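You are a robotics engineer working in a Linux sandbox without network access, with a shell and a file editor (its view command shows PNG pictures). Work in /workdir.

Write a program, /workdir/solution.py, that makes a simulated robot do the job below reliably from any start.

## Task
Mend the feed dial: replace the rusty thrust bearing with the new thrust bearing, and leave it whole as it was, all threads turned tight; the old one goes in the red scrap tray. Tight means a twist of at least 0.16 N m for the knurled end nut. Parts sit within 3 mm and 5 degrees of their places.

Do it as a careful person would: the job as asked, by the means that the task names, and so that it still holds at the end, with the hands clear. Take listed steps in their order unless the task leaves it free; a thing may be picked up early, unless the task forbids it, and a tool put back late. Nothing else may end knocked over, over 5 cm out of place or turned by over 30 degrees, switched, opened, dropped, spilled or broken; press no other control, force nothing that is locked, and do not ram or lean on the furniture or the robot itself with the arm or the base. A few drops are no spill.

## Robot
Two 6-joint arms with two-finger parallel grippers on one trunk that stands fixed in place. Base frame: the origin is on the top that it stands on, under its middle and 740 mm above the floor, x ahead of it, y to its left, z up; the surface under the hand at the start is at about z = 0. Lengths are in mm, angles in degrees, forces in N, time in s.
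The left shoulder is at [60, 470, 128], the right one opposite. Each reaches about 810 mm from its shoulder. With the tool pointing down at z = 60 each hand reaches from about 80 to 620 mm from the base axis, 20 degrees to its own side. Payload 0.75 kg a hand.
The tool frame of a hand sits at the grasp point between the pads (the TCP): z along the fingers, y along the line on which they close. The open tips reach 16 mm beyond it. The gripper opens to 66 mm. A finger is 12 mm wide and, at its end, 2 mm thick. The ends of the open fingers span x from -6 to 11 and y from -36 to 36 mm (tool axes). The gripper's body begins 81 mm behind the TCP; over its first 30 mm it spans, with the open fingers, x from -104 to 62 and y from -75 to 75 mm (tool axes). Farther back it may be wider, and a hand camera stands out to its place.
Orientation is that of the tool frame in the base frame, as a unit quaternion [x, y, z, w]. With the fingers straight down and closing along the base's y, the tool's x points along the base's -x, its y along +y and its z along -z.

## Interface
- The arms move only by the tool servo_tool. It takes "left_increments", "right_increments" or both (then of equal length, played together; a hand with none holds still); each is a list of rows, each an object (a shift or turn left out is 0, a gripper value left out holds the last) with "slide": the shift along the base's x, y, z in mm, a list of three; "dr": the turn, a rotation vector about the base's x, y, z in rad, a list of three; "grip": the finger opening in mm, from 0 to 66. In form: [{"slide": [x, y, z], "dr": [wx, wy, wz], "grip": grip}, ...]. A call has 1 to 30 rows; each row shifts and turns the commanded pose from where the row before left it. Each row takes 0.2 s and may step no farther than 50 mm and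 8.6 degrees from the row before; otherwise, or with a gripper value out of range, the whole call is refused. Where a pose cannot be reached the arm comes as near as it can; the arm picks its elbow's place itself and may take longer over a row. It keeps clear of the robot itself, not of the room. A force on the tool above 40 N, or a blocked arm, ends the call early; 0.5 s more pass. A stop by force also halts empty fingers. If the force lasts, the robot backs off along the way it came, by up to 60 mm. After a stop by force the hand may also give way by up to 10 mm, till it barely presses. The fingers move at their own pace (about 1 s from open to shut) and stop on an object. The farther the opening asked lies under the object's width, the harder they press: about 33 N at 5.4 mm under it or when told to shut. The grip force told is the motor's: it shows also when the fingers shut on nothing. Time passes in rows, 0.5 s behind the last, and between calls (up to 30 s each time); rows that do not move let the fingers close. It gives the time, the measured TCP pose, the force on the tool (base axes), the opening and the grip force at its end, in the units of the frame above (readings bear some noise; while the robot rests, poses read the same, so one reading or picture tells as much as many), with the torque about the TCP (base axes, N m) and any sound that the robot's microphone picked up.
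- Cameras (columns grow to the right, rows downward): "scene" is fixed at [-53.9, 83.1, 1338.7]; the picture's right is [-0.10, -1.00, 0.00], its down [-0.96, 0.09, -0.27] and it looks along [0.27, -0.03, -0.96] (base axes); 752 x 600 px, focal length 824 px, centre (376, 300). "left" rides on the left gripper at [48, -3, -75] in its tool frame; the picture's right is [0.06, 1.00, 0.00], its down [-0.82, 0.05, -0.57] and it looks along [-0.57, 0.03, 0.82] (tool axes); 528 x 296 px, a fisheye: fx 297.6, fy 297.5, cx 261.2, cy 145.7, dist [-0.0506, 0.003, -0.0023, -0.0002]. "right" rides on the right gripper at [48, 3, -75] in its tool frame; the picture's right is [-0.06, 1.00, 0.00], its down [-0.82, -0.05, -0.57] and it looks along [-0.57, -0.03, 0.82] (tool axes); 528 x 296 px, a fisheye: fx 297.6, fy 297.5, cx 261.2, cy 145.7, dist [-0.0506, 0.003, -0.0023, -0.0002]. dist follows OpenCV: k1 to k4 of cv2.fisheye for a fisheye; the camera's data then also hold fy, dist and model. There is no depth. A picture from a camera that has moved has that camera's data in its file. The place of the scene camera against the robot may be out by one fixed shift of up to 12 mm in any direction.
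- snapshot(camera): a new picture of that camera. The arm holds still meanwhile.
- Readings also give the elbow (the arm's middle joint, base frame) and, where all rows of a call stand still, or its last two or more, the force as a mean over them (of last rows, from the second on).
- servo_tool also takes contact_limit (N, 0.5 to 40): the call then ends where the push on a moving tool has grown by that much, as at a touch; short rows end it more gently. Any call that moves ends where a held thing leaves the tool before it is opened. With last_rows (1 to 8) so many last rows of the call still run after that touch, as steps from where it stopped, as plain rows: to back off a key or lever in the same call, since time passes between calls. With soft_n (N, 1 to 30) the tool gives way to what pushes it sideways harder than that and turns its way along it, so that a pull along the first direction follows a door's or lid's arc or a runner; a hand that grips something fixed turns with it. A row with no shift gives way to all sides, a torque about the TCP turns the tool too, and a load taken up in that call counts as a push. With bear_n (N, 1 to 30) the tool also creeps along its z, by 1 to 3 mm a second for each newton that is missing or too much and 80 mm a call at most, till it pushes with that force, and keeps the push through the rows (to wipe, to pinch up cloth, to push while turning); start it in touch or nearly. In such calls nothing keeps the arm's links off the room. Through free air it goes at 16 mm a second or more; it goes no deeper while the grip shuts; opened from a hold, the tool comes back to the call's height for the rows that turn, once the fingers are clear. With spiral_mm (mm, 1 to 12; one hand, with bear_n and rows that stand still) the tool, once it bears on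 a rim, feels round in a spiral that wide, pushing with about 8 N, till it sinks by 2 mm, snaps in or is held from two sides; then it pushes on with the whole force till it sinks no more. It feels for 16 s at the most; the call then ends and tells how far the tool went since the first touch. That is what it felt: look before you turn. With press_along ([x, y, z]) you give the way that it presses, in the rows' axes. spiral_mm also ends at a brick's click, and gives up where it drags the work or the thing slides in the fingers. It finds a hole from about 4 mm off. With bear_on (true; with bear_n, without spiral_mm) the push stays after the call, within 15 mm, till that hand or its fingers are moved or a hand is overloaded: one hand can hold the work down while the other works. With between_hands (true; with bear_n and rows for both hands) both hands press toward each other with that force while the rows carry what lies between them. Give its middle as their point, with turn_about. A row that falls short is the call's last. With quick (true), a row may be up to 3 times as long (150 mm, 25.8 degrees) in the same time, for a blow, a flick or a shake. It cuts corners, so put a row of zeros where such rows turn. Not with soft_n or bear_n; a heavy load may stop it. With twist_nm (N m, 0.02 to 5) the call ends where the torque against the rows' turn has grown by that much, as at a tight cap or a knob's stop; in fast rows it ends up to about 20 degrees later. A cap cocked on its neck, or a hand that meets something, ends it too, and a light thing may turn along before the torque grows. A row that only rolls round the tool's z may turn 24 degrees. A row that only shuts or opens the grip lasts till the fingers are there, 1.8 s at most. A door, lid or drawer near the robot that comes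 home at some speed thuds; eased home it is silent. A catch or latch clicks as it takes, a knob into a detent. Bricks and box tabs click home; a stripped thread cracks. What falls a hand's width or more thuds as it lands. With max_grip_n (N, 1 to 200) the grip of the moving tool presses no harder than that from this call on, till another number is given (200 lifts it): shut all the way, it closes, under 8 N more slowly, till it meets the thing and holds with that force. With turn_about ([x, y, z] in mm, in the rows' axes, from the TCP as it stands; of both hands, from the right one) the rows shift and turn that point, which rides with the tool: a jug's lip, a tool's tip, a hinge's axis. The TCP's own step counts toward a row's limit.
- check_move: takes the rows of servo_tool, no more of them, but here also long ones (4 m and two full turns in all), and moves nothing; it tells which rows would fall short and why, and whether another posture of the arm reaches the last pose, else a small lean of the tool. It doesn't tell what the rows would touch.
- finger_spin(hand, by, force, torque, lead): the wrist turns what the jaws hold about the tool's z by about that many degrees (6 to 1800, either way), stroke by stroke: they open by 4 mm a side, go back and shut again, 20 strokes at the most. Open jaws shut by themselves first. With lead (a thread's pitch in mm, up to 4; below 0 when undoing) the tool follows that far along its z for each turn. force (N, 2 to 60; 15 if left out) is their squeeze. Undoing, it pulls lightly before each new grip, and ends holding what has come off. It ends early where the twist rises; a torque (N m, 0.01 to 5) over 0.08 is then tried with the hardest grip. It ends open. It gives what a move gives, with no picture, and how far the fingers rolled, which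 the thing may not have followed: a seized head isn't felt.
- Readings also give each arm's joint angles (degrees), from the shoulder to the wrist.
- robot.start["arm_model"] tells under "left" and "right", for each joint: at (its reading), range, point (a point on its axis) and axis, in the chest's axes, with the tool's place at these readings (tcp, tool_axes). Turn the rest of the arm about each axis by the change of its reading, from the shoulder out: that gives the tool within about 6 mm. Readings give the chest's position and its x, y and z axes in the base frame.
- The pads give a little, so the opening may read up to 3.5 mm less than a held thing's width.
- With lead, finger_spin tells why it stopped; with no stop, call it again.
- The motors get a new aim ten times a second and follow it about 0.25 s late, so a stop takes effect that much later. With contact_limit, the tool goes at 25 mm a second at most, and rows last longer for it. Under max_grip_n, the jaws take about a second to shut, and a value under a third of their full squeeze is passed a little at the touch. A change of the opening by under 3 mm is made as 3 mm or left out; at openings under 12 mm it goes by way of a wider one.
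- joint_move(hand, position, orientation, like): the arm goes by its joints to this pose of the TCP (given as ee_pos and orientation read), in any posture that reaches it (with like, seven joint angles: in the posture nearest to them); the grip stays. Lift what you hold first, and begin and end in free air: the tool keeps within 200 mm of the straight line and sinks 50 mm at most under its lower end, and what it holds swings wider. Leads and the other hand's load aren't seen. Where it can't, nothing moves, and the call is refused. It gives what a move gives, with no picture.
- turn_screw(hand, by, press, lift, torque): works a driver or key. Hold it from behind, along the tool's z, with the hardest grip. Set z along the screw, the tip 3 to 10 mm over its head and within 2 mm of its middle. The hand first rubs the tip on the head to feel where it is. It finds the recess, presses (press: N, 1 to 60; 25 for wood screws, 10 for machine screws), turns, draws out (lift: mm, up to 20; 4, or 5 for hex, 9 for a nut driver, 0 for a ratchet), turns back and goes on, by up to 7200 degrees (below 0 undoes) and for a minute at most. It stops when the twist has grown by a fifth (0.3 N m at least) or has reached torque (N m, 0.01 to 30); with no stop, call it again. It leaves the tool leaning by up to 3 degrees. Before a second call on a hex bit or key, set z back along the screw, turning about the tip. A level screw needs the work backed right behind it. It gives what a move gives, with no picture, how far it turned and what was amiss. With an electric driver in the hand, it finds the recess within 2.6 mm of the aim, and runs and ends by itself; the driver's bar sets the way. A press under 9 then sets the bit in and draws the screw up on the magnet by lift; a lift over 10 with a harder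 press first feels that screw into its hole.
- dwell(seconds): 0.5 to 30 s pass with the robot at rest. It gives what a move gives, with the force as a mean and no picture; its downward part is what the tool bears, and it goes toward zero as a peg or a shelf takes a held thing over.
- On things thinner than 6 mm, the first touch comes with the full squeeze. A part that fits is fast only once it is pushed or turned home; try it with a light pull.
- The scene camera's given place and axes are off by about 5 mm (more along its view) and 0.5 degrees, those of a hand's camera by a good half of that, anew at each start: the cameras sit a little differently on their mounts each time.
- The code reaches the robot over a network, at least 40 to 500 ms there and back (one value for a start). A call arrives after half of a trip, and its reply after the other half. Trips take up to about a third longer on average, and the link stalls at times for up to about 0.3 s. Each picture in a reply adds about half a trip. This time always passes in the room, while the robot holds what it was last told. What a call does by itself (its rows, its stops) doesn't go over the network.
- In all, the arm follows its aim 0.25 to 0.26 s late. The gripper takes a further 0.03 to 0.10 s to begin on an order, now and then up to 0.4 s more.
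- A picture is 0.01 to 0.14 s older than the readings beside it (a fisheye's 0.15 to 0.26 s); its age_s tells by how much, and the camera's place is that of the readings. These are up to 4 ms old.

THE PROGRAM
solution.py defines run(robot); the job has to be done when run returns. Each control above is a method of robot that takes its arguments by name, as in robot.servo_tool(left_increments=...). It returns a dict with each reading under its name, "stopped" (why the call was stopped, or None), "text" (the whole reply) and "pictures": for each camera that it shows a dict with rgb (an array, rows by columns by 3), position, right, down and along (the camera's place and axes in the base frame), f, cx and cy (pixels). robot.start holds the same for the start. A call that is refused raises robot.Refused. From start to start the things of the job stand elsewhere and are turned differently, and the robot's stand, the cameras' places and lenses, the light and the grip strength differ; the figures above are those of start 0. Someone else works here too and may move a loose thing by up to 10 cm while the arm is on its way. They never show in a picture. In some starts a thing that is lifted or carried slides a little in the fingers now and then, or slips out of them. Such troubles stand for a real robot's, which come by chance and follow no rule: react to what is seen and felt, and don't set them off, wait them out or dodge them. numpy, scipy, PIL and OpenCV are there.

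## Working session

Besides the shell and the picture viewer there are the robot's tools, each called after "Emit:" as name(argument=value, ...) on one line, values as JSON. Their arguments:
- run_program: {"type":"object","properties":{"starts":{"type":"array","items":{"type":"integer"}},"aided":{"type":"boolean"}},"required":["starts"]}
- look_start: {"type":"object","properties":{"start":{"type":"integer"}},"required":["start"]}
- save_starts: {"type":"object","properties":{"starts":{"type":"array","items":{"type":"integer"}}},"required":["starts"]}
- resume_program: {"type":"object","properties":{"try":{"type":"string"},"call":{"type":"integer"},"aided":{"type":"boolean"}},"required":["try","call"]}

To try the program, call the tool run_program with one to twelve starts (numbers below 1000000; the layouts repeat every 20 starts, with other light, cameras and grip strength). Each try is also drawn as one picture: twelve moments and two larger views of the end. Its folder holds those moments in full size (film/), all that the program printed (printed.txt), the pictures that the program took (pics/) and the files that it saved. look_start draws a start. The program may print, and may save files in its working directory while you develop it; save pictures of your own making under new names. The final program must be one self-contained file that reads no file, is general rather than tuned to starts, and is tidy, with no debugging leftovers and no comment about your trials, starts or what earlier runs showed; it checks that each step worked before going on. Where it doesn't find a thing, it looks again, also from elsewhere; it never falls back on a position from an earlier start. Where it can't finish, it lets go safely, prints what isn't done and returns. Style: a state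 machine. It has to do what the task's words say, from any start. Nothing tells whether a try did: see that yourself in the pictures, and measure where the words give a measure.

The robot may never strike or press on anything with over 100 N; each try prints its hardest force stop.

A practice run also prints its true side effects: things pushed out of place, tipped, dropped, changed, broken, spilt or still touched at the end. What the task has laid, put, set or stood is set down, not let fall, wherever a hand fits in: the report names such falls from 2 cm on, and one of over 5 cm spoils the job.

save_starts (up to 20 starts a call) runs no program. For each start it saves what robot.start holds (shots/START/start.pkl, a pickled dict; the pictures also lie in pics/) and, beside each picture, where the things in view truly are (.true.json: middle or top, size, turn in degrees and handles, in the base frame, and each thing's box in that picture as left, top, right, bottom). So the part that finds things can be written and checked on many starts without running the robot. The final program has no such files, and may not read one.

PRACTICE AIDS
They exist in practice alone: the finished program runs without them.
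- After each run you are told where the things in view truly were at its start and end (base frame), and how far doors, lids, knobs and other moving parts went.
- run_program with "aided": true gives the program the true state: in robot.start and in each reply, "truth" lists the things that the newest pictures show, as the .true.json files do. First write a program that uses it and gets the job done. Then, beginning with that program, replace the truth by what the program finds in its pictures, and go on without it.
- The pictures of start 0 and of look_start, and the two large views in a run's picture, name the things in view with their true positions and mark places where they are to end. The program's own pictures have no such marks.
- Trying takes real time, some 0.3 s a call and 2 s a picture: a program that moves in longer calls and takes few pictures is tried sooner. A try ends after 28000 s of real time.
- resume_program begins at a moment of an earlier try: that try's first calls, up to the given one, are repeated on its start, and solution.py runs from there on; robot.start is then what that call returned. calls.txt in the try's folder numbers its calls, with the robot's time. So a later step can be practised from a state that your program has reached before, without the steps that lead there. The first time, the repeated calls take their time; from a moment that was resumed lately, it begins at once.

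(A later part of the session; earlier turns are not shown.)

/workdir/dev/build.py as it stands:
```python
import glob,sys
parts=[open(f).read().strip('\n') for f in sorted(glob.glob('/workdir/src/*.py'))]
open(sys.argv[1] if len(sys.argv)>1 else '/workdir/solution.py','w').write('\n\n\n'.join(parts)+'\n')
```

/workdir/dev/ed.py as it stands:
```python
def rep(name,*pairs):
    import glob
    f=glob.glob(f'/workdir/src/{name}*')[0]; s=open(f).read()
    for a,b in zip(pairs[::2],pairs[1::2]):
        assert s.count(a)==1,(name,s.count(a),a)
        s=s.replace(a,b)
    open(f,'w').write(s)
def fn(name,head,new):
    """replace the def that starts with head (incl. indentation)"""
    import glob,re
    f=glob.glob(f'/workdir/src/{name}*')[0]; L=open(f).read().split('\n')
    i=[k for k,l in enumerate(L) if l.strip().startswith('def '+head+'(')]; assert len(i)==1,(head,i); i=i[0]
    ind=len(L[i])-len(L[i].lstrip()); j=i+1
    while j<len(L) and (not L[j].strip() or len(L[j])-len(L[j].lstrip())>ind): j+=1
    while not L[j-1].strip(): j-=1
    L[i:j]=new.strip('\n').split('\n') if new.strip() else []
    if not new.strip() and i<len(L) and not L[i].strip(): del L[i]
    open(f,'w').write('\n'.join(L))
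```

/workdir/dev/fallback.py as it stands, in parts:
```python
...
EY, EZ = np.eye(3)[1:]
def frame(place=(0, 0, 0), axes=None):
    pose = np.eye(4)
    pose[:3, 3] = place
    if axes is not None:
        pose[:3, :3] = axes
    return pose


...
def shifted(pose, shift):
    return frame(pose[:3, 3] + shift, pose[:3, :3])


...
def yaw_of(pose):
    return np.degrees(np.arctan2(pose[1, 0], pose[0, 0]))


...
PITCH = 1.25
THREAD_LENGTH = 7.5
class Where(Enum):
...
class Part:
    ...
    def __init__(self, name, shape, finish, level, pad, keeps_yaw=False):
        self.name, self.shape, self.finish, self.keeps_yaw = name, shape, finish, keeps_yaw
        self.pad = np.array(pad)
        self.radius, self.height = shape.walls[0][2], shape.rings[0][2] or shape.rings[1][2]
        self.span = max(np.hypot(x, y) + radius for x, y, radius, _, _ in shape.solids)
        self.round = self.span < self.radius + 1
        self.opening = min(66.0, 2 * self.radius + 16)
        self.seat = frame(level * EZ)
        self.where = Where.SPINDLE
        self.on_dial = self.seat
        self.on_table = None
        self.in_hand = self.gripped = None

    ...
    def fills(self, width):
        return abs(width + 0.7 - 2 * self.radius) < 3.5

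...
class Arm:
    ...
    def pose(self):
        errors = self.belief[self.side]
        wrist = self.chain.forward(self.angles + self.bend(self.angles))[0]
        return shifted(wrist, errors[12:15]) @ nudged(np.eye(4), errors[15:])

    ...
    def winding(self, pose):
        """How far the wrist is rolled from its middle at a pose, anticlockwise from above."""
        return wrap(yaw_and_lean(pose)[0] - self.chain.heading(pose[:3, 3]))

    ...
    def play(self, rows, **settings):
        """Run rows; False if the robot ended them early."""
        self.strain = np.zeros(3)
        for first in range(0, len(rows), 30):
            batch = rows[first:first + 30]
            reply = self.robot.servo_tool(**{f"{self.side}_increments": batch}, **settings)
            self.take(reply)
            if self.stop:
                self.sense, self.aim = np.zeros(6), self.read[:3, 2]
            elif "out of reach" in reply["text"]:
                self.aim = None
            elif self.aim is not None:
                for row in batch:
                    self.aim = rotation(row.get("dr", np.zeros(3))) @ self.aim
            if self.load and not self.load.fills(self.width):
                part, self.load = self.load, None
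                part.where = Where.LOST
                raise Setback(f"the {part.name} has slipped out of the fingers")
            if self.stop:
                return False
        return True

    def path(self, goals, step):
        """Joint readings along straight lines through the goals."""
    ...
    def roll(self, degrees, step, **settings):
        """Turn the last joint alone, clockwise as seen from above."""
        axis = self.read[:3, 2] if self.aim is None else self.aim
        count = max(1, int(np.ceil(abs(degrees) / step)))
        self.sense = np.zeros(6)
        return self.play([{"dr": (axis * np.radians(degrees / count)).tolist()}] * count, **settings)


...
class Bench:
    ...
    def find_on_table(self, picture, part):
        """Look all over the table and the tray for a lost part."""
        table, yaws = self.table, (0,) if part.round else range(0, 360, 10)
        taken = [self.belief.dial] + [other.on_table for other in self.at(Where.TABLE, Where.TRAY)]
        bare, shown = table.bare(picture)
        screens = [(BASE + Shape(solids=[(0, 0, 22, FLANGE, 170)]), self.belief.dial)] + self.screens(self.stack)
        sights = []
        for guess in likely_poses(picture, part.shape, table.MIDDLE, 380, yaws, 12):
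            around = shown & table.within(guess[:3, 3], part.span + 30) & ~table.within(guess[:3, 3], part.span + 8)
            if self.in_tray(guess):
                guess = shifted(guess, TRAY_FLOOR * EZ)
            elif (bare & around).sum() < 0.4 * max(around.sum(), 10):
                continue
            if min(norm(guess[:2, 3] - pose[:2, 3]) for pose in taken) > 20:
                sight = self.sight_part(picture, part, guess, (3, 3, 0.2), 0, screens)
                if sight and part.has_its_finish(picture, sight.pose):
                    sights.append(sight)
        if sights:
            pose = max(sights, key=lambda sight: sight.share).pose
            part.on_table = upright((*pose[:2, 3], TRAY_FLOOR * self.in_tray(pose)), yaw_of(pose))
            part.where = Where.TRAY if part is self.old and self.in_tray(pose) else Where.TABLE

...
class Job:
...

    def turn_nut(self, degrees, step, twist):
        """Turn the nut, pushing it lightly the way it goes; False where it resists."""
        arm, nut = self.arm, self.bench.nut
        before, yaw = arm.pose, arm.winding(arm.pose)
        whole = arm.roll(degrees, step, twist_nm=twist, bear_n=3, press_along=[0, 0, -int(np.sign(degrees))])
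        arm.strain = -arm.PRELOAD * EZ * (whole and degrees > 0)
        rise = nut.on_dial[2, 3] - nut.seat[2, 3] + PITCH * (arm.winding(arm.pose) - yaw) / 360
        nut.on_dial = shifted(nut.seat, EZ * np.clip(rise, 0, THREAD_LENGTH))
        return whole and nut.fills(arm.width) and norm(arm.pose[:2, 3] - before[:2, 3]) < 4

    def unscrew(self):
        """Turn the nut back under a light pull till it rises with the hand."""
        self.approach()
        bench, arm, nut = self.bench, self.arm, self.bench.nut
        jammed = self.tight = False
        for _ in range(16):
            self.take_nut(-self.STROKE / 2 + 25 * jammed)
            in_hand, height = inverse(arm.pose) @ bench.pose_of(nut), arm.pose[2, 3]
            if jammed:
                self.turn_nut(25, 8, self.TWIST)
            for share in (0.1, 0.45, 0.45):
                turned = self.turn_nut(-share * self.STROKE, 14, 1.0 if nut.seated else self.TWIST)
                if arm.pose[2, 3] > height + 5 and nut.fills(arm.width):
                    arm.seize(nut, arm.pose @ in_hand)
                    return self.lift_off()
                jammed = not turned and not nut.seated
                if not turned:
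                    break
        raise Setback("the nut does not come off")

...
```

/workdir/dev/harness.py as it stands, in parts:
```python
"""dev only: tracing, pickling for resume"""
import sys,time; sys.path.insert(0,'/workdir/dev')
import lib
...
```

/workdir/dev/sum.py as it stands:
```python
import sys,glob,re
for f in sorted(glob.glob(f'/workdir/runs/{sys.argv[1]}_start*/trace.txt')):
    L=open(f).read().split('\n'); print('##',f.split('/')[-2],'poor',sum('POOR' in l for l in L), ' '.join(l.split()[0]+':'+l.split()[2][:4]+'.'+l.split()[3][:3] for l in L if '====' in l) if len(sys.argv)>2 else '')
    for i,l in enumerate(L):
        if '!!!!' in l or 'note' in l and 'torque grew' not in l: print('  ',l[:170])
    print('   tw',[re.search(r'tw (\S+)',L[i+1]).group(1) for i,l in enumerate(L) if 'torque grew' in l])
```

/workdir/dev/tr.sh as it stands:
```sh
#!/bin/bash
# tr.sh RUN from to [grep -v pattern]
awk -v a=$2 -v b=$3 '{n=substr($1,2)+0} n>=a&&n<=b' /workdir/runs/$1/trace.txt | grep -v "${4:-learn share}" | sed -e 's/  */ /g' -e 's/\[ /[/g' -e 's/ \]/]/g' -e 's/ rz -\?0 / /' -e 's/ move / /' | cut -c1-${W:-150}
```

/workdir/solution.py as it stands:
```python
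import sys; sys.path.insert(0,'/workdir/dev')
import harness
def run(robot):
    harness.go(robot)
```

```bash
cd /workdir && python - <<'E'
import sys; sys.path.insert(0,'/workdir/dev')
from ed import *
fn('80','turn_nut','''
    def turn_nut(self, degrees, step, twist):
        """Turn the nut, near the thread's end with a light push the way it goes; False where it resists."""
        arm, nut = self.arm, self.bench.nut
        before, yaw, rise = arm.pose, arm.winding(arm.pose), nut.on_dial[2, 3] - nut.seat[2, 3]
        push = dict(bear_n=3, press_along=[0, 0, -int(np.sign(degrees))]) if rise > THREAD_LENGTH - 2.5 else {}
        whole = arm.roll(degrees, step, twist_nm=twist, **push)
        if push and whole and degrees > 0:
            arm.strain = -arm.PRELOAD * EZ
        rise += PITCH * (arm.winding(arm.pose) - yaw) / 360
        nut.on_dial = shifted(nut.seat, EZ * np.clip(rise, 0, THREAD_LENGTH))
        return whole and nut.fills(arm.width) and norm(arm.pose[:2, 3] - before[:2, 3]) < 4
''')
rep('80','''if arm.pose[2, 3] > height + 5 and nut.fills(arm.width):''','''if arm.pose[2, 3] > height + 5 and arm.push > -13 and nut.fills(arm.width) and not nut.seated:''')
rep('40','        self.on_table = None\n','        self.on_table = frame()\n')
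rep('60','''                part.where = Where.LOST
''','''                part.where, part.on_table = Where.LOST, self.pose @ part.in_hand
''')
rep('75','(0,) if part.round else range(0, 360, 10)','(yaw_of(part.on_table),) if part.round else range(0, 360, 10)')
E
python dev/build.py dev/fallback.py && python dev/names.py dev/fallback.py
```

```text
undefined set()
unused {'unscrew', 'choose', 'search', 'pull_off', 'pick_up', 'give_up', 'scrap', 'put_on', 'on_level', 'inspect', 'score', 'tighten', 'survey'}
unknown attrs {'T'}
long [] 1667 lines
```

Emit:
run_program(starts=[106,107,111,112,114,116,119,110], aided=true)

```text
start 106: the program ran to its end; ended at 1302 s after 995 calls; force stops 0; side effects: none; picture: runs/021_start106/film.png
truly, at the start (base frame, mm): new thrust bearing middle [375.0, 41.0, 6.0], turned 158.0 degrees; graduated drum middle [370.0, -80.0, 93.0], turned -90.0 degrees; black lock ring middle [370.0, -80.0, 110.0], turned -90.0 degrees; ball crank middle [370.0, -86.0, 143.0], turned -90.0 degrees; knurled end nut middle [370.0, -80.0, 144.0], turned -90.0 degrees; red scrap tray top [214.0, 96.0, 4.0], turned -159.0 degrees; red scrap tray middle [214.0, 96.0, 13.0], turned 21.0 degrees; blue twist drill middle [300.0, 341.0, 30.0], turned -90.0 degrees; feed dial leaflet middle [626.0, -190.0, 133.0], turned -100.0 degrees; bronze reducing sleeve middle [438.0, 341.0, 30.0], turned -90.0 degrees; red bar stop middle [309.0, 397.0, 30.0], turned -90.0 degrees
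truly, at the end (base frame, mm): new thrust bearing middle [370.0, -80.0, 76.0], turned -50.0 degrees; graduated drum middle [370.0, -80.0, 93.0], turned -92.0 degrees; black lock ring middle [370.0, -80.0, 110.0], turned -95.0 degrees; ball crank middle [375.0, -83.0, 143.0], turned -22.0 degrees; knurled end nut middle [385.0, -166.0, 9.0], turned 173.0 degrees; rusty thrust bearing middle [210.0, 94.0, 10.0], turned -56.0 degrees; red scrap tray top [214.0, 96.0, 4.0], turned -159.0 degrees; green countersink middle [309.0, 453.0, 30.0], turned -90.0 degrees; red bar stop middle [309.0, 397.0, 30.0], turned -90.0 degrees; blue twist drill middle [300.0, 341.0, 30.0], turned -90.0 degrees; tooling board middle [355.0, 425.0, 15.0], turned -90.0 degrees; bronze reducing sleeve middle [438.0, 453.0, 30.0], turned -90.0 degrees; bronze reducing sleeve middle [438.0, 397.0, 30.0], turned -90.0 degrees; bronze reducing sleeve middle [438.0, 509.0, 30.0], turned -90.0 degrees; bronze reducing sleeve middle [438.0, 341.0, 30.0], turned -90.0 degrees
PICK_UP: the end nut is not seen where it was
TIGHTEN: the end nut is not seen on the spindle
TIGHTEN: the end nut is not seen on the spindle
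TIGHTEN: the end nut is not seen on the spindle
TIGHTEN: the end nut is not seen between the fingers
UNSCREW: the end nut is not seen on the spindle
TIGHTEN: the end nut is not seen between the fingers
UNSCREW: the end nut is not seen between the fingers
UNSCREW: the end nut is not seen on the spindle
UNSCREW: the end nut is not seen between the fingers
UNSCREW: the end nut is not seen on the spindle
Not done: the end nut is not on the spindle; the nut is not known to be tight
calls 995 clock 1301.9 cpu 81

start 107: the program ran to its end; ended at 921 s after 736 calls; force stops 0; side effects: none; picture: runs/021_start107/film.png
truly, at the start (base frame, mm): new thrust bearing middle [175.0, -136.0, 6.0], turned 64.0 degrees; graduated drum middle [320.0, -80.0, 93.0], turned -90.0 degrees; black lock ring middle [320.0, -80.0, 110.0], turned -90.0 degrees; ball crank middle [320.0, -86.0, 143.0], turned -90.0 degrees; knurled end nut middle [320.0, -80.0, 144.0], turned -90.0 degrees; rusty thrust bearing middle [320.0, -80.0, 76.0], turned -90.0 degrees; red scrap tray top [297.0, 157.0, 4.0], turned 99.0 degrees; green countersink middle [259.0, 453.0, 30.0], turned -90.0 degrees; yellow center drill middle [260.0, 509.0, 30.0], turned -90.0 degrees; bronze reducing sleeve middle [388.0, 453.0, 30.0], turned -90.0 degrees; red bar stop middle [259.0, 397.0, 30.0], turned -90.0 degrees; bronze reducing sleeve middle [388.0, 509.0, 30.0], turned -90.0 degrees; bronze reducing sleeve middle [388.0, 397.0, 30.0], turned -90.0 degrees; tooling board middle [305.0, 425.0, 15.0], turned -90.0 degrees; blue twist drill middle [250.0, 341.0, 30.0], turned -90.0 degrees; bronze reducing sleeve middle [388.0, 341.0, 30.0], turned -90.0 degrees
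truly, at the end (base frame, mm): graduated drum middle [320.0, -80.0, 93.0], turned -90.0 degrees; black lock ring middle [320.0, -80.0, 110.0], turned -91.0 degrees; ball crank middle [320.0, -86.0, 143.0], turned -91.0 degrees; knurled end nut middle [320.0, -80.0, 144.0], turned 118.0 degrees; rusty thrust bearing middle [295.0, 157.0, 10.0], turned -15.0 degrees; red scrap tray top [297.0, 157.0, 4.0], turned 99.0 degrees; green countersink middle [259.0, 453.0, 30.0], turned -90.0 degrees; red bar stop middle [259.0, 397.0, 30.0], turned -90.0 degrees; yellow center drill middle [260.0, 509.0, 30.0], turned -90.0 degrees; blue twist drill middle [250.0, 341.0, 30.0], turned -90.0 degrees; tooling board middle [305.0, 425.0, 15.0], turned -90.0 degrees; bronze reducing sleeve middle [388.0, 453.0, 30.0], turned -90.0 degrees; bronze reducing sleeve middle [388.0, 397.0, 30.0], turned -90.0 degrees; bronze reducing sleeve middle [388.0, 509.0, 30.0], turned -90.0 degrees; bronze reducing sleeve middle [388.0, 341.0, 30.0], turned -90.0 degrees; red scrap tray middle [297.0, 157.0, 13.0], turned -81.0 degrees
The feed dial has its new bearing, the nut is tight, and the old bearing is in the tray.
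calls 736 clock 921.4 cpu 55

start 111: the program ran to its end; ended at 1160 s after 854 calls; force stops 0; side effects: none; picture: runs/021_start111/film.png
truly, at the start (base frame, mm): new thrust bearing middle [238.0, -48.0, 6.0], turned -35.0 degrees; graduated drum middle [370.0, -80.0, 93.0], turned -90.0 degrees; black lock ring middle [370.0, -80.0, 110.0], turned -90.0 degrees; ball crank middle [370.0, -86.0, 143.0], turned -90.0 degrees; knurled end nut middle [370.0, -80.0, 144.0], turned -90.0 degrees; red scrap tray top [387.0, 163.0, 4.0], turned 69.0 degrees; red scrap tray middle [387.0, 163.0, 13.0], turned -111.0 degrees; blue twist drill middle [300.0, 341.0, 30.0], turned -90.0 degrees; feed dial leaflet middle [603.0, -181.0, 133.0], turned -84.0 degrees; bronze reducing sleeve middle [438.0, 341.0, 30.0], turned -90.0 degrees; red bar stop middle [309.0, 397.0, 30.0], turned -90.0 degrees
truly, at the end (base frame, mm): new thrust bearing middle [370.0, -80.0, 76.0], turned -50.0 degrees; graduated drum middle [370.0, -80.0, 93.0], turned -90.0 degrees; black lock ring middle [370.0, -80.0, 110.0], turned -90.0 degrees; ball crank middle [370.0, -86.0, 143.0], turned -90.0 degrees; knurled end nut middle [370.0, -80.0, 144.0], turned 114.0 degrees; rusty thrust bearing middle [388.0, 162.0, 10.0], turned -15.0 degrees; red scrap tray top [387.0, 163.0, 4.0], turned 69.0 degrees; green countersink middle [309.0, 453.0, 30.0], turned -90.0 degrees; red bar stop middle [309.0, 397.0, 30.0], turned -90.0 degrees; yellow center drill middle [311.0, 509.0, 30.0], turned -90.0 degrees; blue twist drill middle [300.0, 341.0, 30.0], turned -90.0 degrees; tooling board middle [355.0, 425.0, 15.0], turned -90.0 degrees; bronze reducing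 sleeve middle [438.0, 453.0, 30.0], turned -90.0 degrees; bronze reducing sleeve middle [438.0, 397.0, 30.0], turned -90.0 degrees; bronze reducing sleeve middle [438.0, 509.0, 30.0], turned -90.0 degrees; bronze reducing sleeve middle [438.0, 341.0, 30.0], turned -90.0 degrees
The feed dial has its new bearing, the nut is tight, and the old bearing is in the tray.
calls 854 clock 1159.7 cpu 63

start 112: the program ran to its end; ended at 933 s after 654 calls; force stops 0; side effects: none; picture: runs/021_start112/film.png
truly, at the start (base frame, mm): new thrust bearing middle [320.0, -26.0, 6.0], turned -163.0 degrees; graduated drum middle [370.0, -130.0, 93.0], turned -90.0 degrees; black lock ring middle [370.0, -130.0, 110.0], turned -90.0 degrees; ball crank middle [370.0, -136.0, 143.0], turned -90.0 degrees; knurled end nut middle [370.0, -130.0, 144.0], turned -90.0 degrees; red scrap tray top [406.0, 109.0, 4.0], turned 124.0 degrees; red scrap tray middle [406.0, 109.0, 13.0], turned -56.0 degrees; blue twist drill middle [300.0, 291.0, 30.0], turned -90.0 degrees; bronze reducing sleeve middle [438.0, 291.0, 30.0], turned -90.0 degrees; red bar stop middle [309.0, 347.0, 30.0], turned -90.0 degrees; bronze reducing sleeve middle [438.0, 347.0, 30.0], turned -90.0 degrees; green countersink middle [309.0, 403.0, 30.0], turned -90.0 degrees; feed dial leaflet middle [641.0, -186.0, 133.0], turned -97.0 degrees; tooling board middle [355.0, 375.0, 15.0], turned -90.0 degrees
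truly, at the end (base frame, mm): graduated drum middle [370.0, -130.0, 93.0], turned -90.0 degrees; black lock ring middle [370.0, -130.0, 110.0], turned -90.0 degrees; ball crank middle [370.0, -136.0, 143.0], turned -90.0 degrees; knurled end nut middle [370.0, -130.0, 144.0], turned -1.0 degrees; rusty thrust bearing middle [410.0, 109.0, 10.0], turned 60.0 degrees; red scrap tray top [406.0, 109.0, 4.0], turned 124.0 degrees; green countersink middle [309.0, 403.0, 30.0], turned -90.0 degrees; yellow center drill middle [311.0, 459.0, 30.0], turned -90.0 degrees; red bar stop middle [309.0, 347.0, 30.0], turned -90.0 degrees; blue twist drill middle [300.0, 291.0, 30.0], turned -90.0 degrees; tooling board middle [355.0, 375.0, 15.0], turned -90.0 degrees; bronze reducing sleeve middle [438.0, 347.0, 30.0], turned -90.0 degrees; bronze reducing sleeve middle [438.0, 291.0, 30.0], turned -90.0 degrees
PICK_UP: the new bearing is not seen where it was
The feed dial has its new bearing, the nut is tight, and the old bearing is in the tray.
calls 654 clock 932.9 cpu 48

start 114: the program ran to its end; ended at 1040 s after 762 calls; force stops 0; side effects: none; picture: runs/021_start114/film.png
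truly, at the start (base frame, mm): new thrust bearing middle [262.0, -106.0, 6.0], turned 51.0 degrees; graduated drum middle [370.0, -130.0, 93.0], turned -90.0 degrees; black lock ring middle [370.0, -130.0, 110.0], turned -90.0 degrees; ball crank middle [370.0, -136.0, 143.0], turned -90.0 degrees; knurled end nut middle [370.0, -130.0, 144.0], turned -90.0 degrees; rusty thrust bearing middle [370.0, -130.0, 76.0], turned -90.0 degrees; red scrap tray top [424.0, 94.0, 4.0], turned -157.0 degrees; yellow center drill middle [311.0, 459.0, 30.0], turned -90.0 degrees; green countersink middle [309.0, 403.0, 30.0], turned -90.0 degrees; red bar stop middle [309.0, 347.0, 30.0], turned -90.0 degrees; bronze reducing sleeve middle [438.0, 459.0, 30.0], turned -90.0 degrees; bronze reducing sleeve middle [438.0, 403.0, 30.0], turned -90.0 degrees; tooling board middle [355.0, 375.0, 15.0], turned -90.0 degrees; blue twist drill middle [300.0, 291.0, 30.0], turned -90.0 degrees; bronze reducing sleeve middle [438.0, 347.0, 30.0], turned -90.0 degrees; bronze reducing sleeve middle [438.0, 291.0, 30.0], turned -90.0 degrees
truly, at the end (base frame, mm): graduated drum middle [370.0, -130.0, 93.0], turned -80.0 degrees; black lock ring middle [370.0, -130.0, 110.0], turned -45.0 degrees; ball crank middle [375.0, -127.0, 143.0], turned 29.0 degrees; knurled end nut middle [297.0, -244.0, 9.0], turned 21.0 degrees; rusty thrust bearing middle [422.0, 96.0, 10.0], turned -120.0 degrees; red scrap tray top [424.0, 94.0, 4.0], turned -157.0 degrees; green countersink middle [309.0, 403.0, 30.0], turned -90.0 degrees; yellow center drill middle [311.0, 459.0, 30.0], turned -90.0 degrees; red bar stop middle [309.0, 347.0, 30.0], turned -90.0 degrees; blue twist drill middle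 [300.0, 291.0, 30.0], turned -90.0 degrees; tooling board middle [355.0, 375.0, 15.0], turned -90.0 degrees; bronze reducing sleeve middle [438.0, 403.0, 30.0], turned -90.0 degrees; bronze reducing sleeve middle [438.0, 459.0, 30.0], turned -90.0 degrees; bronze reducing sleeve middle [438.0, 347.0, 30.0], turned -90.0 degrees; bronze reducing sleeve middle [438.0, 291.0, 30.0], turned -90.0 degrees
PUT_ON: the end nut has slipped out of the fingers
TIGHTEN: the end nut is not seen on the spindle
TIGHTEN: the end nut is not seen on the spindle
TIGHTEN: the end nut is not seen between the fingers
TIGHTEN: the end nut is not seen between the fingers
UNSCREW: the end nut is not seen between the fingers
UNSCREW: the end nut is not seen on the spindle
UNSCREW: the end nut is not seen between the fingers
UNSCREW: the end nut is not seen between the fingers
UNSCREW: the end nut is not seen on the spindle
UNSCREW: the end nut is not seen on the spindle
Not done: the end nut is not on the spindle; the nut is not known to be tight
calls 762 clock 1039.9 cpu 62

start 116: the program ran to its end; ended at 946 s after 742 calls; force stops 0; side effects: none; picture: runs/021_start116/film.png
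truly, at the start (base frame, mm): new thrust bearing middle [269.0, 3.0, 6.0], turned -60.0 degrees; graduated drum middle [370.0, -30.0, 93.0], turned -90.0 degrees; black lock ring middle [370.0, -30.0, 110.0], turned -90.0 degrees; ball crank middle [370.0, -36.0, 143.0], turned -90.0 degrees; knurled end nut middle [370.0, -30.0, 144.0], turned -90.0 degrees; red scrap tray top [323.0, 147.0, 4.0], turned -110.0 degrees; red scrap tray middle [323.0, 147.0, 13.0], turned 70.0 degrees; blue twist drill middle [300.0, 391.0, 30.0], turned -90.0 degrees; feed dial leaflet middle [604.0, 78.0, 133.0], turned -93.0 degrees; bronze reducing sleeve middle [438.0, 391.0, 30.0], turned -90.0 degrees; red bar stop middle [309.0, 447.0, 30.0], turned -90.0 degrees
truly, at the end (base frame, mm): new thrust bearing middle [370.0, -30.0, 76.0], turned -135.0 degrees; graduated drum middle [370.0, -30.0, 93.0], turned -89.0 degrees; black lock ring middle [370.0, -30.0, 110.0], turned -74.0 degrees; ball crank middle [374.0, -25.0, 143.0], turned 44.0 degrees; knurled end nut middle [182.0, -92.0, 9.0], turned 79.0 degrees; rusty thrust bearing middle [322.0, 150.0, 10.0], turned -15.0 degrees; red scrap tray top [323.0, 147.0, 4.0], turned -110.0 degrees; red bar stop middle [309.0, 447.0, 30.0], turned -90.0 degrees; blue twist drill middle [300.0, 391.0, 30.0], turned -90.0 degrees; green countersink middle [309.0, 503.0, 30.0], turned -90.0 degrees; tooling board middle [355.0, 475.0, 15.0], turned -90.0 degrees; bronze reducing sleeve middle [438.0, 447.0, 30.0], turned -90.0 degrees; bronze reducing sleeve middle [438.0, 391.0, 30.0], turned -90.0 degrees; bronze reducing sleeve middle [438.0, 503.0, 30.0], turned -90.0 degrees; red scrap tray middle [323.0, 147.0, 13.0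], turned 70.0 degrees
PICK_UP: the end nut is not seen where it was
TIGHTEN: the end nut is not seen on the spindle
TIGHTEN: the end nut is not seen on the spindle
TIGHTEN: the end nut is not seen on the spindle
TIGHTEN: the end nut is not seen between the fingers
UNSCREW: the end nut is not seen on the spindle
UNSCREW: the end nut is not seen on the spindle
UNSCREW: the end nut is not seen on the spindle
UNSCREW: the end nut is not seen on the spindle
UNSCREW: the end nut is not seen on the spindle
UNSCREW: the end nut is not seen on the spindle
Not done: the end nut is not on the spindle; the nut is not known to be tight
calls 742 clock 945.7 cpu 59

start 119: the program ran to its end; ended at 1405 s after 973 calls; force stops 0; side effects: none; picture: runs/021_start119/film.png
truly, at the start (base frame, mm): new thrust bearing middle [293.0, 19.0, 6.0], turned 177.0 degrees; graduated drum middle [370.0, -80.0, 93.0], turned -90.0 degrees; black lock ring middle [370.0, -80.0, 110.0], turned -90.0 degrees; ball crank middle [370.0, -86.0, 143.0], turned -90.0 degrees; knurled end nut middle [370.0, -80.0, 144.0], turned -90.0 degrees; red scrap tray top [241.0, 165.0, 4.0], turned -45.0 degrees; red scrap tray middle [241.0, 165.0, 13.0], turned 135.0 degrees; feed dial leaflet middle [572.0, -136.0, 133.0], turned -99.0 degrees; blue twist drill middle [300.0, 341.0, 30.0], turned -90.0 degrees; bronze reducing sleeve middle [438.0, 341.0, 30.0], turned -90.0 degrees; red bar stop middle [309.0, 397.0, 30.0], turned -90.0 degrees
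truly, at the end (base frame, mm): new thrust bearing middle [370.0, -80.0, 76.0], turned 131.0 degrees; graduated drum middle [370.0, -80.0, 93.0], turned -88.0 degrees; black lock ring middle [370.0, -80.0, 110.0], turned -91.0 degrees; ball crank middle [370.0, -86.0, 143.0], turned -90.0 degrees; knurled end nut middle [370.0, -80.0, 144.0], turned 60.0 degrees; rusty thrust bearing middle [239.0, 165.0, 10.0], turned -120.0 degrees; red scrap tray top [241.0, 165.0, 4.0], turned -45.0 degrees; green countersink middle [309.0, 453.0, 30.0], turned -90.0 degrees; red bar stop middle [309.0, 397.0, 30.0], turned -90.0 degrees; yellow center drill middle [310.0, 509.0, 30.0], turned -90.0 degrees; blue twist drill middle [300.0, 341.0, 30.0], turned -90.0 degrees; tooling board middle [355.0, 425.0, 15.0], turned -90.0 degrees; bronze reducing sleeve middle [438.0, 453.0, 30.0], turned -90.0 degrees; bronze reducing sleeve middle [438.0, 397.0, 30.0], turned -90.0 degrees; bronze reducing sleeve middle [438.0, 509.0, 30.0], turned -90.0 degrees; bronze reducing sleeve middle [438.0, 341.0, 30.0], turned -90.0 degrees
PICK_UP: the drum is not seen where it was
The feed dial has its new bearing, the nut is tight, and the old bearing is in the tray.
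calls 973 clock 1404.7 cpu 71

start 110: the program ran to its end; ended at 864 s after 648 calls; force stops 0; side effects: none; picture: runs/021_start110/film.png
truly, at the start (base frame, mm): new thrust bearing middle [202.0, 66.0, 6.0], turned 152.0 degrees; graduated drum middle [320.0, -30.0, 93.0], turned -90.0 degrees; black lock ring middle [320.0, -30.0, 110.0], turned -90.0 degrees; ball crank middle [320.0, -36.0, 143.0], turned -90.0 degrees; knurled end nut middle [320.0, -30.0, 144.0], turned -90.0 degrees; rusty thrust bearing middle [320.0, -30.0, 76.0], turned -90.0 degrees; red scrap tray top [391.0, 215.0, 4.0], turned 98.0 degrees; red scrap tray middle [391.0, 215.0, 13.0], turned -82.0 degrees; feed dial leaflet middle [509.0, -136.0, 133.0], turned -81.0 degrees; blue twist drill middle [250.0, 391.0, 30.0], turned -90.0 degrees; bronze reducing sleeve middle [388.0, 391.0, 30.0], turned -90.0 degrees; red bar stop middle [259.0, 447.0, 30.0], turned -90.0 degrees; bronze reducing sleeve middle [388.0, 447.0, 30.0], turned -90.0 degrees; tooling board middle [305.0, 475.0, 15.0], turned -90.0 degrees; green countersink middle [259.0, 503.0, 30.0], turned -90.0 degrees; bronze reducing sleeve middle [388.0, 503.0, 30.0], turned -90.0 degrees
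truly, at the end (base frame, mm): new thrust bearing middle [320.0, -30.0, 76.0], turned 135.0 degrees; graduated drum middle [320.0, -30.0, 93.0], turned -90.0 degrees; black lock ring middle [320.0, -30.0, 110.0], turned -88.0 degrees; ball crank middle [320.0, -36.0, 143.0], turned -90.0 degrees; knurled end nut middle [320.0, -30.0, 144.0], turned 12.0 degrees; rusty thrust bearing middle [401.0, 219.0, 10.0], turned 0.0 degrees; red scrap tray top [391.0, 215.0, 4.0], turned 98.0 degrees; blue twist drill middle [250.0, 391.0, 30.0], turned -90.0 degrees; green countersink middle [259.0, 503.0, 30.0], turned -90.0 degrees; yellow center drill middle [260.0, 559.0, 30.0], turned -90.0 degrees; tooling board middle [305.0, 475.0, 15.0], turned -90.0 degrees; bronze reducing sleeve middle [388.0, 447.0, 30.0], turned -90.0 degrees; bronze reducing sleeve middle [388.0, 391.0, 30.0], turned -90.0 degrees; bronze reducing sleeve middle [388.0, 503.0, 30.0], turned -90.0 degrees; bronze reducing sleeve middle [388.0, 559.0, 30.0], turned -90.0 degrees; red scrap tray middle [391.0, 215.0, 13.0], turned -82.0 degrees
The feed dial has its new bearing, the nut is tight, and the old bearing is in the tray.
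calls 648 clock 864.3 cpu 48
```

```bash
cd /workdir; python dev/sum.py 021 x | grep -v "not seen on the sp\|not seen between" | cut -c1-700
```

```text
## 021_start106 poor 50 #0:SURV.Non #14:SEAR.Non #17:UNSC.end #121:PARK.end #132:PULL.cra #147:PARK.cra #158:PULL.loc #174:PARK.loc #186:PULL.dru #212:PARK.dru #223:PULL.rus #244:PARK.rus #255:PICK.rus #283:SCRA.rus #294:PICK.new #316:PARK.new #327:PICK.new #339:PUT_.new #378:PICK.dru #392:PUT_.dru #434:PICK.loc #454:PUT_.loc #489:PICK.cra #501:PUT_.cra #527:PICK.end #540:PUT_.end #566:UNSC.end #598:PUT_.end #621:UNSC.end #650:PUT_.end #674:UNSC.end #719:PARK.end #732:PULL.cra #752:PUT_.cra #785:PICK.end #794:RECO.end #807:SEAR.end #813:TIGH.end #817:RECO.end #817:SEAR.end #823:TIGH.end #827:RECO.end #827:SEAR.end #830:TIGH.end #834:RECO.end #834:SEAR.end #840:TIGH.end #858:RECO.end #862:SEA
   #794 !!!! Setback('the end nut is not seen where it was')
   tw ['-0.04', '-0.02', '-0.00', '-0.02']
## 021_start107 poor 2 #0:SURV.Non #14:SEAR.Non #17:UNSC.end #118:PARK.end #129:PULL.cra #152:PARK.cra #163:PULL.loc #181:PARK.loc #191:PULL.dru #214:PARK.dru #224:PULL.rus #247:PARK.rus #260:PICK.rus #283:SCRA.rus #294:PICK.new #312:PUT_.new #352:PICK.dru #364:PUT_.dru #398:PICK.loc #410:PUT_.loc #443:PICK.cra #457:PUT_.cra #490:PICK.end #502:PUT_.end #527:UNSC.end #559:PUT_.end #581:UNSC.end #611:PUT_.end #635:TIGH.end #731:INSP.end
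   tw ['0.01', '-0.02', '0.37', '0.39']
## 021_start110 poor 1 #0:SURV.Non #14:SEAR.Non #37:UNSC.end #143:PARK.end #153:PULL.cra #170:PARK.cra #180:PULL.loc #199:PARK.loc #210:PULL.dru #232:PARK.dru #242:PULL.rus #268:PARK.rus #279:PICK.rus #305:SCRA.rus #315:PICK.new #329:PUT_.new #365:PICK.dru #379:PUT_.dru #410:PICK.loc #425:PUT_.loc #459:PICK.cra #474:PUT_.cra #504:PICK.end #520:PUT_.end #545:TIGH.end #643:INSP.end
   tw ['0.33', '0.27']
## 021_start111 poor 28 #0:SURV.Non #14:SEAR.Non #17:UNSC.end #120:PARK.end #131:PULL.cra #150:PARK.cra #160:PULL.loc #184:PARK.loc #194:PULL.dru #215:PARK.dru #226:PULL.rus #247:PARK.rus #258:PICK.rus #282:SCRA.rus #292:PICK.new #310:PUT_.new #352:PICK.dru #367:PUT_.dru #399:PICK.loc #411:PUT_.loc #443:PICK.cra #455:PUT_.cra #486:PICK.end #499:PUT_.end #523:UNSC.end #555:PUT_.end #575:UNSC.end #608:PUT_.end #627:UNSC.end #662:PUT_.end #684:UNSC.end #715:PUT_.end #738:TIGH.end #849:INSP.end
   tw ['-0.05', '-0.02', '-0.04', '-0.05', '0.36', '0.15']
## 021_start112 poor 10 #0:SURV.Non #14:SEAR.Non #17:UNSC.end #121:PARK.end #132:PULL.cra #146:PARK.cra #156:PULL.loc #174:PARK.loc #185:PULL.dru #208:PARK.dru #218:PULL.rus #240:PARK.rus #251:PICK.rus #282:SCRA.rus #296:PICK.new #302:RECO.new #313:SEAR.new #325:PICK.new #340:PUT_.new #380:PICK.dru #392:PUT_.dru #424:PICK.loc #437:PUT_.loc #465:PICK.cra #481:PUT_.cra #513:PICK.end #526:PUT_.end #554:TIGH.end #649:INSP.end
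   #302 !!!! Setback('the new bearing is not seen where it was')
   tw ['0.36', '0.28']
## 021_start114 poor 60 #0:SURV.Non #14:SEAR.Non #17:UNSC.end #123:PARK.end #133:PULL.cra #152:PARK.cra #163:PULL.loc #180:PARK.loc #191:PULL.dru #210:PARK.dru #222:PULL.rus #243:PARK.rus #256:PICK.rus #283:SCRA.rus #294:PICK.new #309:PUT_.new #346:PICK.dru #361:PUT_.dru #401:PICK.loc #413:PUT_.loc #446:PICK.cra #459:PUT_.cra #490:PICK.end #502:PUT_.end #503:RECO.end #510:SEAR.end #519:TIGH.end #523:RECO.end #523:SEAR.end #526:TIGH.end #530:RECO.end #530:SEAR.end #536:TIGH.end #554:RECO.end #558:SEAR.end #561:TIGH.end #590:RECO.end #594:SEAR.end #597:UNSC.end #658:RECO.end #662:SEAR.end #668:UNSC.end #672:RECO.end #672:SEAR.end #678:UNSC.end #696:RECO.end #700:SEAR.end #709:UNSC.end #739:REC
   #503    note stopped in row 4 (right hand): the held thing left the tool; the commanded pose is now the measured one ['stopped in row 4 (right hand): the held thing left 
   #503 !!!! Setback('the end nut has slipped out of the fingers')
   tw []
## 021_start116 poor 43 #0:SURV.Non #14:SEAR.Non #17:UNSC.end #135:PARK.end #145:PULL.cra #165:PARK.cra #176:PULL.loc #195:PARK.loc #205:PULL.dru #227:PARK.dru #238:PULL.rus #266:PARK.rus #277:PICK.rus #304:SCRA.rus #317:PICK.new #338:PUT_.new #378:PULL.new #401:PUT_.new #446:PICK.dru #461:PUT_.dru #495:PICK.loc #508:PUT_.loc #548:PICK.cra #571:PUT_.cra #600:PICK.end #608:RECO.end #622:SEAR.end #625:TIGH.end #629:RECO.end #629:SEAR.end #632:TIGH.end #636:RECO.end #636:SEAR.end #639:TIGH.end #643:RECO.end #643:SEAR.end #646:TIGH.end #676:RECO.end #680:SEAR.end #683:UNSC.end #687:RECO.end #687:SEAR.end #693:UNSC.end #697:RECO.end #697:SEAR.end #703:UNSC.end #707:RECO.end #707:SEAR.end #716:UNS
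   #369    note None ['the right tool went since the first touch: [0.2, 0.4, -4.9]']
   #608 !!!! Setback('the end nut is not seen where it was')
   tw []
## 021_start119 poor 17 #0:SURV.Non #14:SEAR.Non #17:UNSC.end #125:PARK.end #135:PULL.cra #152:PARK.cra #163:PULL.loc #185:PARK.loc #196:PULL.dru #224:PARK.dru #235:PULL.rus #263:PARK.rus #273:PICK.rus #302:SCRA.rus #313:PICK.new #331:PUT_.new #369:PICK.dru #373:RECO.dru #384:SEAR.dru #396:PICK.dru #409:PUT_.dru #440:PICK.loc #454:PUT_.loc #488:PICK.cra #507:PUT_.cra #542:PICK.end #561:PUT_.end #587:UNSC.end #618:PUT_.end #641:UNSC.end #673:PUT_.end #697:UNSC.end #730:PUT_.end #754:UNSC.end #788:PUT_.end #811:UNSC.end #843:PUT_.end #867:TIGH.end #968:INSP.end
   #373 !!!! Setback('the drum is not seen where it was')
   tw ['-0.03', '0.01', '0.04', '-0.01', '0.01', '0.37', '0.33']
```

```bash
cd /workdir && for r in 107:490:640 111:486:560 119:542:620 106:527:760; do IFS=: read a b c <<<$r; echo "## $a"; W=130 dev/tr.sh 021_start$a $b $c | grep "on dial crank\|====" | cut -c1-100 | head -14; done; grep "on dial crank" runs/021_start107/trace.txt | head -4; echo; W=150 dev/tr.sh 021_start116 331 402 | grep -v "creep\|settle"
```

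```text
## 107
#490 on dial crank True z 116.0 yaw -0.3 ([320.0, -86.0, 143.0], -91.0, 0)
#490 ==== PICK_UP end nut t 607.6
#502 ==== PUT_ON end nut t 622.4
#505 on dial crank True z 116.0 yaw -20.3 ([320.0, -86.0, 143.0], -91.0, 0)
#508 on dial crank True z 116.0 yaw -40.3 ([320.0, -86.0, 143.0], -91.0, 0)
#515 on dial crank True z 116.0 yaw -20.3 ([320.0, -86.0, 143.0], -91.0, 0)
#527 ==== UNSCREW end nut t 648.6
#531 on dial crank True z 116.0 yaw -0.3 ([320.0, -86.0, 143.0], -91.0, 0)
#559 ==== PUT_ON end nut t 683.0
#562 on dial crank True z 116.0 yaw 0.5 ([320.0, -86.0, 143.0], -91.0, 0)
#565 on dial crank True z 116.0 yaw -0.6 ([320.0, -86.0, 143.0], -91.0, 0)
#569 on dial crank True z 116.0 yaw -20.6 ([320.0, -86.0, 143.0], -91.0, 0)
#581 ==== UNSCREW end nut t 704.7
#585 on dial crank True z 116.0 yaw -0.6 ([320.0, -86.0, 143.0], -91.0, 0)
## 111
#486 on dial crank True z 116.0 yaw -0.0 ([370.0, -86.0, 143.0], -90.0, 0)
#486 ==== PICK_UP end nut t 672.3
#499 ==== PUT_ON end nut t 688.6
#505 on dial crank True z 116.0 yaw 0.2 ([370.0, -86.0, 143.0], -90.0, 0)
#509 on dial crank True z 116.0 yaw -19.8 ([370.0, -86.0, 143.0], -90.0, 0)
#523 ==== UNSCREW end nut t 717.0
#527 on dial crank True z 116.0 yaw 0.0 ([370.0, -86.0, 143.0], -90.0, 0)
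#555 ==== PUT_ON end nut t 756.1
## 119
#542 on dial crank True z 116.0 yaw 0.2 ([370.0, -86.0, 143.0], -90.0, 0)
#542 ==== PICK_UP end nut t 801.7
#561 ==== PUT_ON end nut t 827.4
#564 on dial crank True z 116.0 yaw 1.5 ([370.0, -86.0, 143.0], -90.0, 0)
#567 on dial crank True z 116.0 yaw 0.3 ([370.0, -86.0, 143.0], -90.0, 0)
#575 on dial crank True z 116.0 yaw -19.7 ([370.0, -86.0, 143.0], -90.0, 0)
#587 ==== UNSCREW end nut t 861.4
#591 on dial crank True z 116.0 yaw 0.4 ([370.0, -86.0, 143.0], -90.0, 0)
#618 ==== PUT_ON end nut t 901.7
## 106
#527 on dial crank True z 116.0 yaw 0.2 ([370.0, -86.0, 143.0], -90.0, 0)
#527 ==== PICK_UP end nut t 707.9
#540 ==== PUT_ON end nut t 725.2
#543 on dial crank True z 116.0 yaw 1.1 ([370.0, -86.0, 143.0], -90.0, 0)
#546 on dial crank True z 116.0 yaw 0.7 ([370.0, -86.0, 143.0], -90.0, 0)
#552 on dial crank True z 116.0 yaw -12.1 ([370.0, -86.0, 143.0], -90.0, 0)
#566 ==== UNSCREW end nut t 755.5
#570 on dial crank True z 116.0 yaw 0.6 ([370.0, -86.0, 143.0], -90.0, 0)
#598 ==== PUT_ON end nut t 791.7
#601 on dial crank True z 116.0 yaw 1.2 ([370.0, -86.0, 143.0], -90.0, 0)
#604 on dial crank True z 116.0 yaw 0.6 ([370.0, -86.0, 143.0], -90.0, 0)
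#608 on dial crank True z 116.0 yaw -19.4 ([370.0, -86.0, 143.0], -90.0, 0)
#621 ==== UNSCREW end nut t 816.4
#625 on dial crank True z 116.0 yaw 0.5 ([370.0, -86.0, 143.0], -90.0, 0)
#8    on dial crank True z 116.0 yaw 0.3 ([320.0, -86.0, 143.0], -90.0, 0)
#11    on dial crank True z 116.0 yaw 0.2 ([320.0, -86.0, 143.0], -90.0, 0)
#14    on dial crank True z 116.0 yaw 0.0 ([320.0, -86.0, 143.0], -90.0, 0)
#21    on dial crank True z 116.0 yaw 0.3 ([320.0, -86.0, 143.0], -90.0, 0)

#335 on table new bearing True [262.49 1.82 0.] 0.0 ([269.0, 3.0, 6.0], -60.0, 0)
#337 r grip seize 1 [0 0 0] -> [259.2 2.6 19.9] yaw 135 lean 0.2 F [2.5, 6.0, 0.1] tw -0.02 w 32.5 
#338 r pick_up 4 [0.3 1. 33.1] -> [259. 2.8 47.4] yaw 135 lean 0.6 F [1.2, 1.9, -7.7] tw -0.01 w 32.5 
#338 ==== PUT_ON new bearing t 461.4
#339 r travel 17 [58.5 -19.1 145.8] rz -75 -> [319.7 -3.5 206.4] yaw 60 lean 3.2 F [2.6, 5.3, 3.1] tw 0.01 w 32.5 
#340 r travel 1 [-3.1 -9.6 9.4] -> [318.1 -11.2 208.2] yaw 60 lean 0.7 F [12.1, 21.0, 6.8] tw 0.02 w 32.5 
#341 load new bearing in hand [3.52 -0.04 19.83] tilt [0.07 0.1] at [315.59 -15.19 184.48] yaw -75.4 true ([318.0, -18.0, 191.0], -135.0, 1)
#342 r travel 5 [81. -55.3 -9.7] -> [400.9 -68.7 208.9] yaw 60 lean 0.5 F [-13.8, -16.8, -9.3] tw 0.05 w 32.5 
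#343 r travel 1 [-5. 0.6 5.5] -> [397.6 -66. 201.8] yaw 60 lean 0.5 F [4.7, 5.7, -2.0] tw -0.03 w 32.5 
#344 load new bearing in hand [3.44 -0.03 19.8] tilt [-0.02 0.13] at [395.3 -69.78 181.83] yaw -75.0 true ([397.0, -74.0, 188.0], -135.0, 1)
#344 loosen right sight_dial
#345 r travel 3 [-34.7 32.1 -5.5] -> [357.4 -38. 206.1] yaw 61 lean 0.3 F [-7.3, -10.7, -6.0] tw -0.04 w 32.5 
#346 r travel 2 [10.5 10.3 -24.7] -> [365. -29.4 187.] yaw 60 lean 0.9 F [-5.3, -7.1, -1.1] tw -0.03 w 32.5 
#352 load new bearing in hand [3.52 -0.05 19.84] tilt [0.06 0.1] at [364.22 -30.65 155.67] yaw -74.9 true ([369.0, -33.0, 162.0], -135.0, 1)
#352 loosen right sight_dial
#368 r feel_for_hole put_on 1 [0.1 -1.3 12.2] -> [366.3 -29.1 165.1] yaw 60 lean 1.3 F [-13.5, -17.6, -8.2] tw 0.01 w 32.5 
#369 note None ['the right tool went since the first touch: [0.2, 0.4, -4.9]']
#369 r feel_for_hole put_on 3 [0 0 0] -> [365. -27.6 89.5] yaw 61 lean 1.1 F [-11.2, -16.6, -1.0] tw -0.04 w 32.5 {'bear_n': 5, 'spiral_mm': 3}
#370 r grip release 2 [0. 0. 8.] -> [364.3 -28.8 93.6] yaw 61 lean 1.6 F [-11.8, -16.9, -3.0] tw 0.02 w 43.5 
#378 on dial new bearing True z 72.8 yaw -74.2 ([370.0, -30.0, 76.0], -134.0, 0)
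#378 ==== PULL_OFF new bearing t 519.1
#379 r grip approach 1 [0 0 0] -> [364.3 -28.1 176.2] yaw 61 lean 1.3 F [14.0, 20.0, 6.5] tw -0.00 w 50.5 
#380 r travel 4 [-32.3 -61.8 34.6] -> [329.5 -89.5 209.4] yaw 61 lean 0.4 F [12.0, 16.6, 5.0] tw 0.01 w 50.5 
#381 r travel 1 [1.1 -1.5 0.7] -> [331.5 -91.3 209.5] yaw 60 lean 0.5 F [8.9, 13.8, 3.6] tw 0.02 w 50.5 
#382 on dial new bearing True z 72.8 yaw -74.2 ([370.0, -30.0, 76.0], -134.0, 0)
#383 r travel 3 [24.9 49.1 -16.9] -> [355.5 -44.2 204.1] yaw 60 lean 0.4 F [-10.8, -16.6, -7.0] tw -0.06 w 50.5 
#384 r travel 2 [11.6 16.9 -34.3] -> [366.5 -29. 169.4] yaw 60 lean 0.1 F [-11.9, -16.4, -5.4] tw -0.03 w 50.5 
#391 r grip seize 1 [0 0 0] -> [365.3 -27.4 92.7] yaw 60 lean 0.1 F [-7.6, -9.8, -0.3] tw -0.01 w 32.2 
#401 ==== PUT_ON new bearing t 547.0
#402 r travel 4 [-49.4 12.1 24.9] rz -1 -> [314.9 -14. 200.8] yaw 60 lean 0.5 F [-3.2, -6.4, -4.5] tw -0.07 w 32.2 
```

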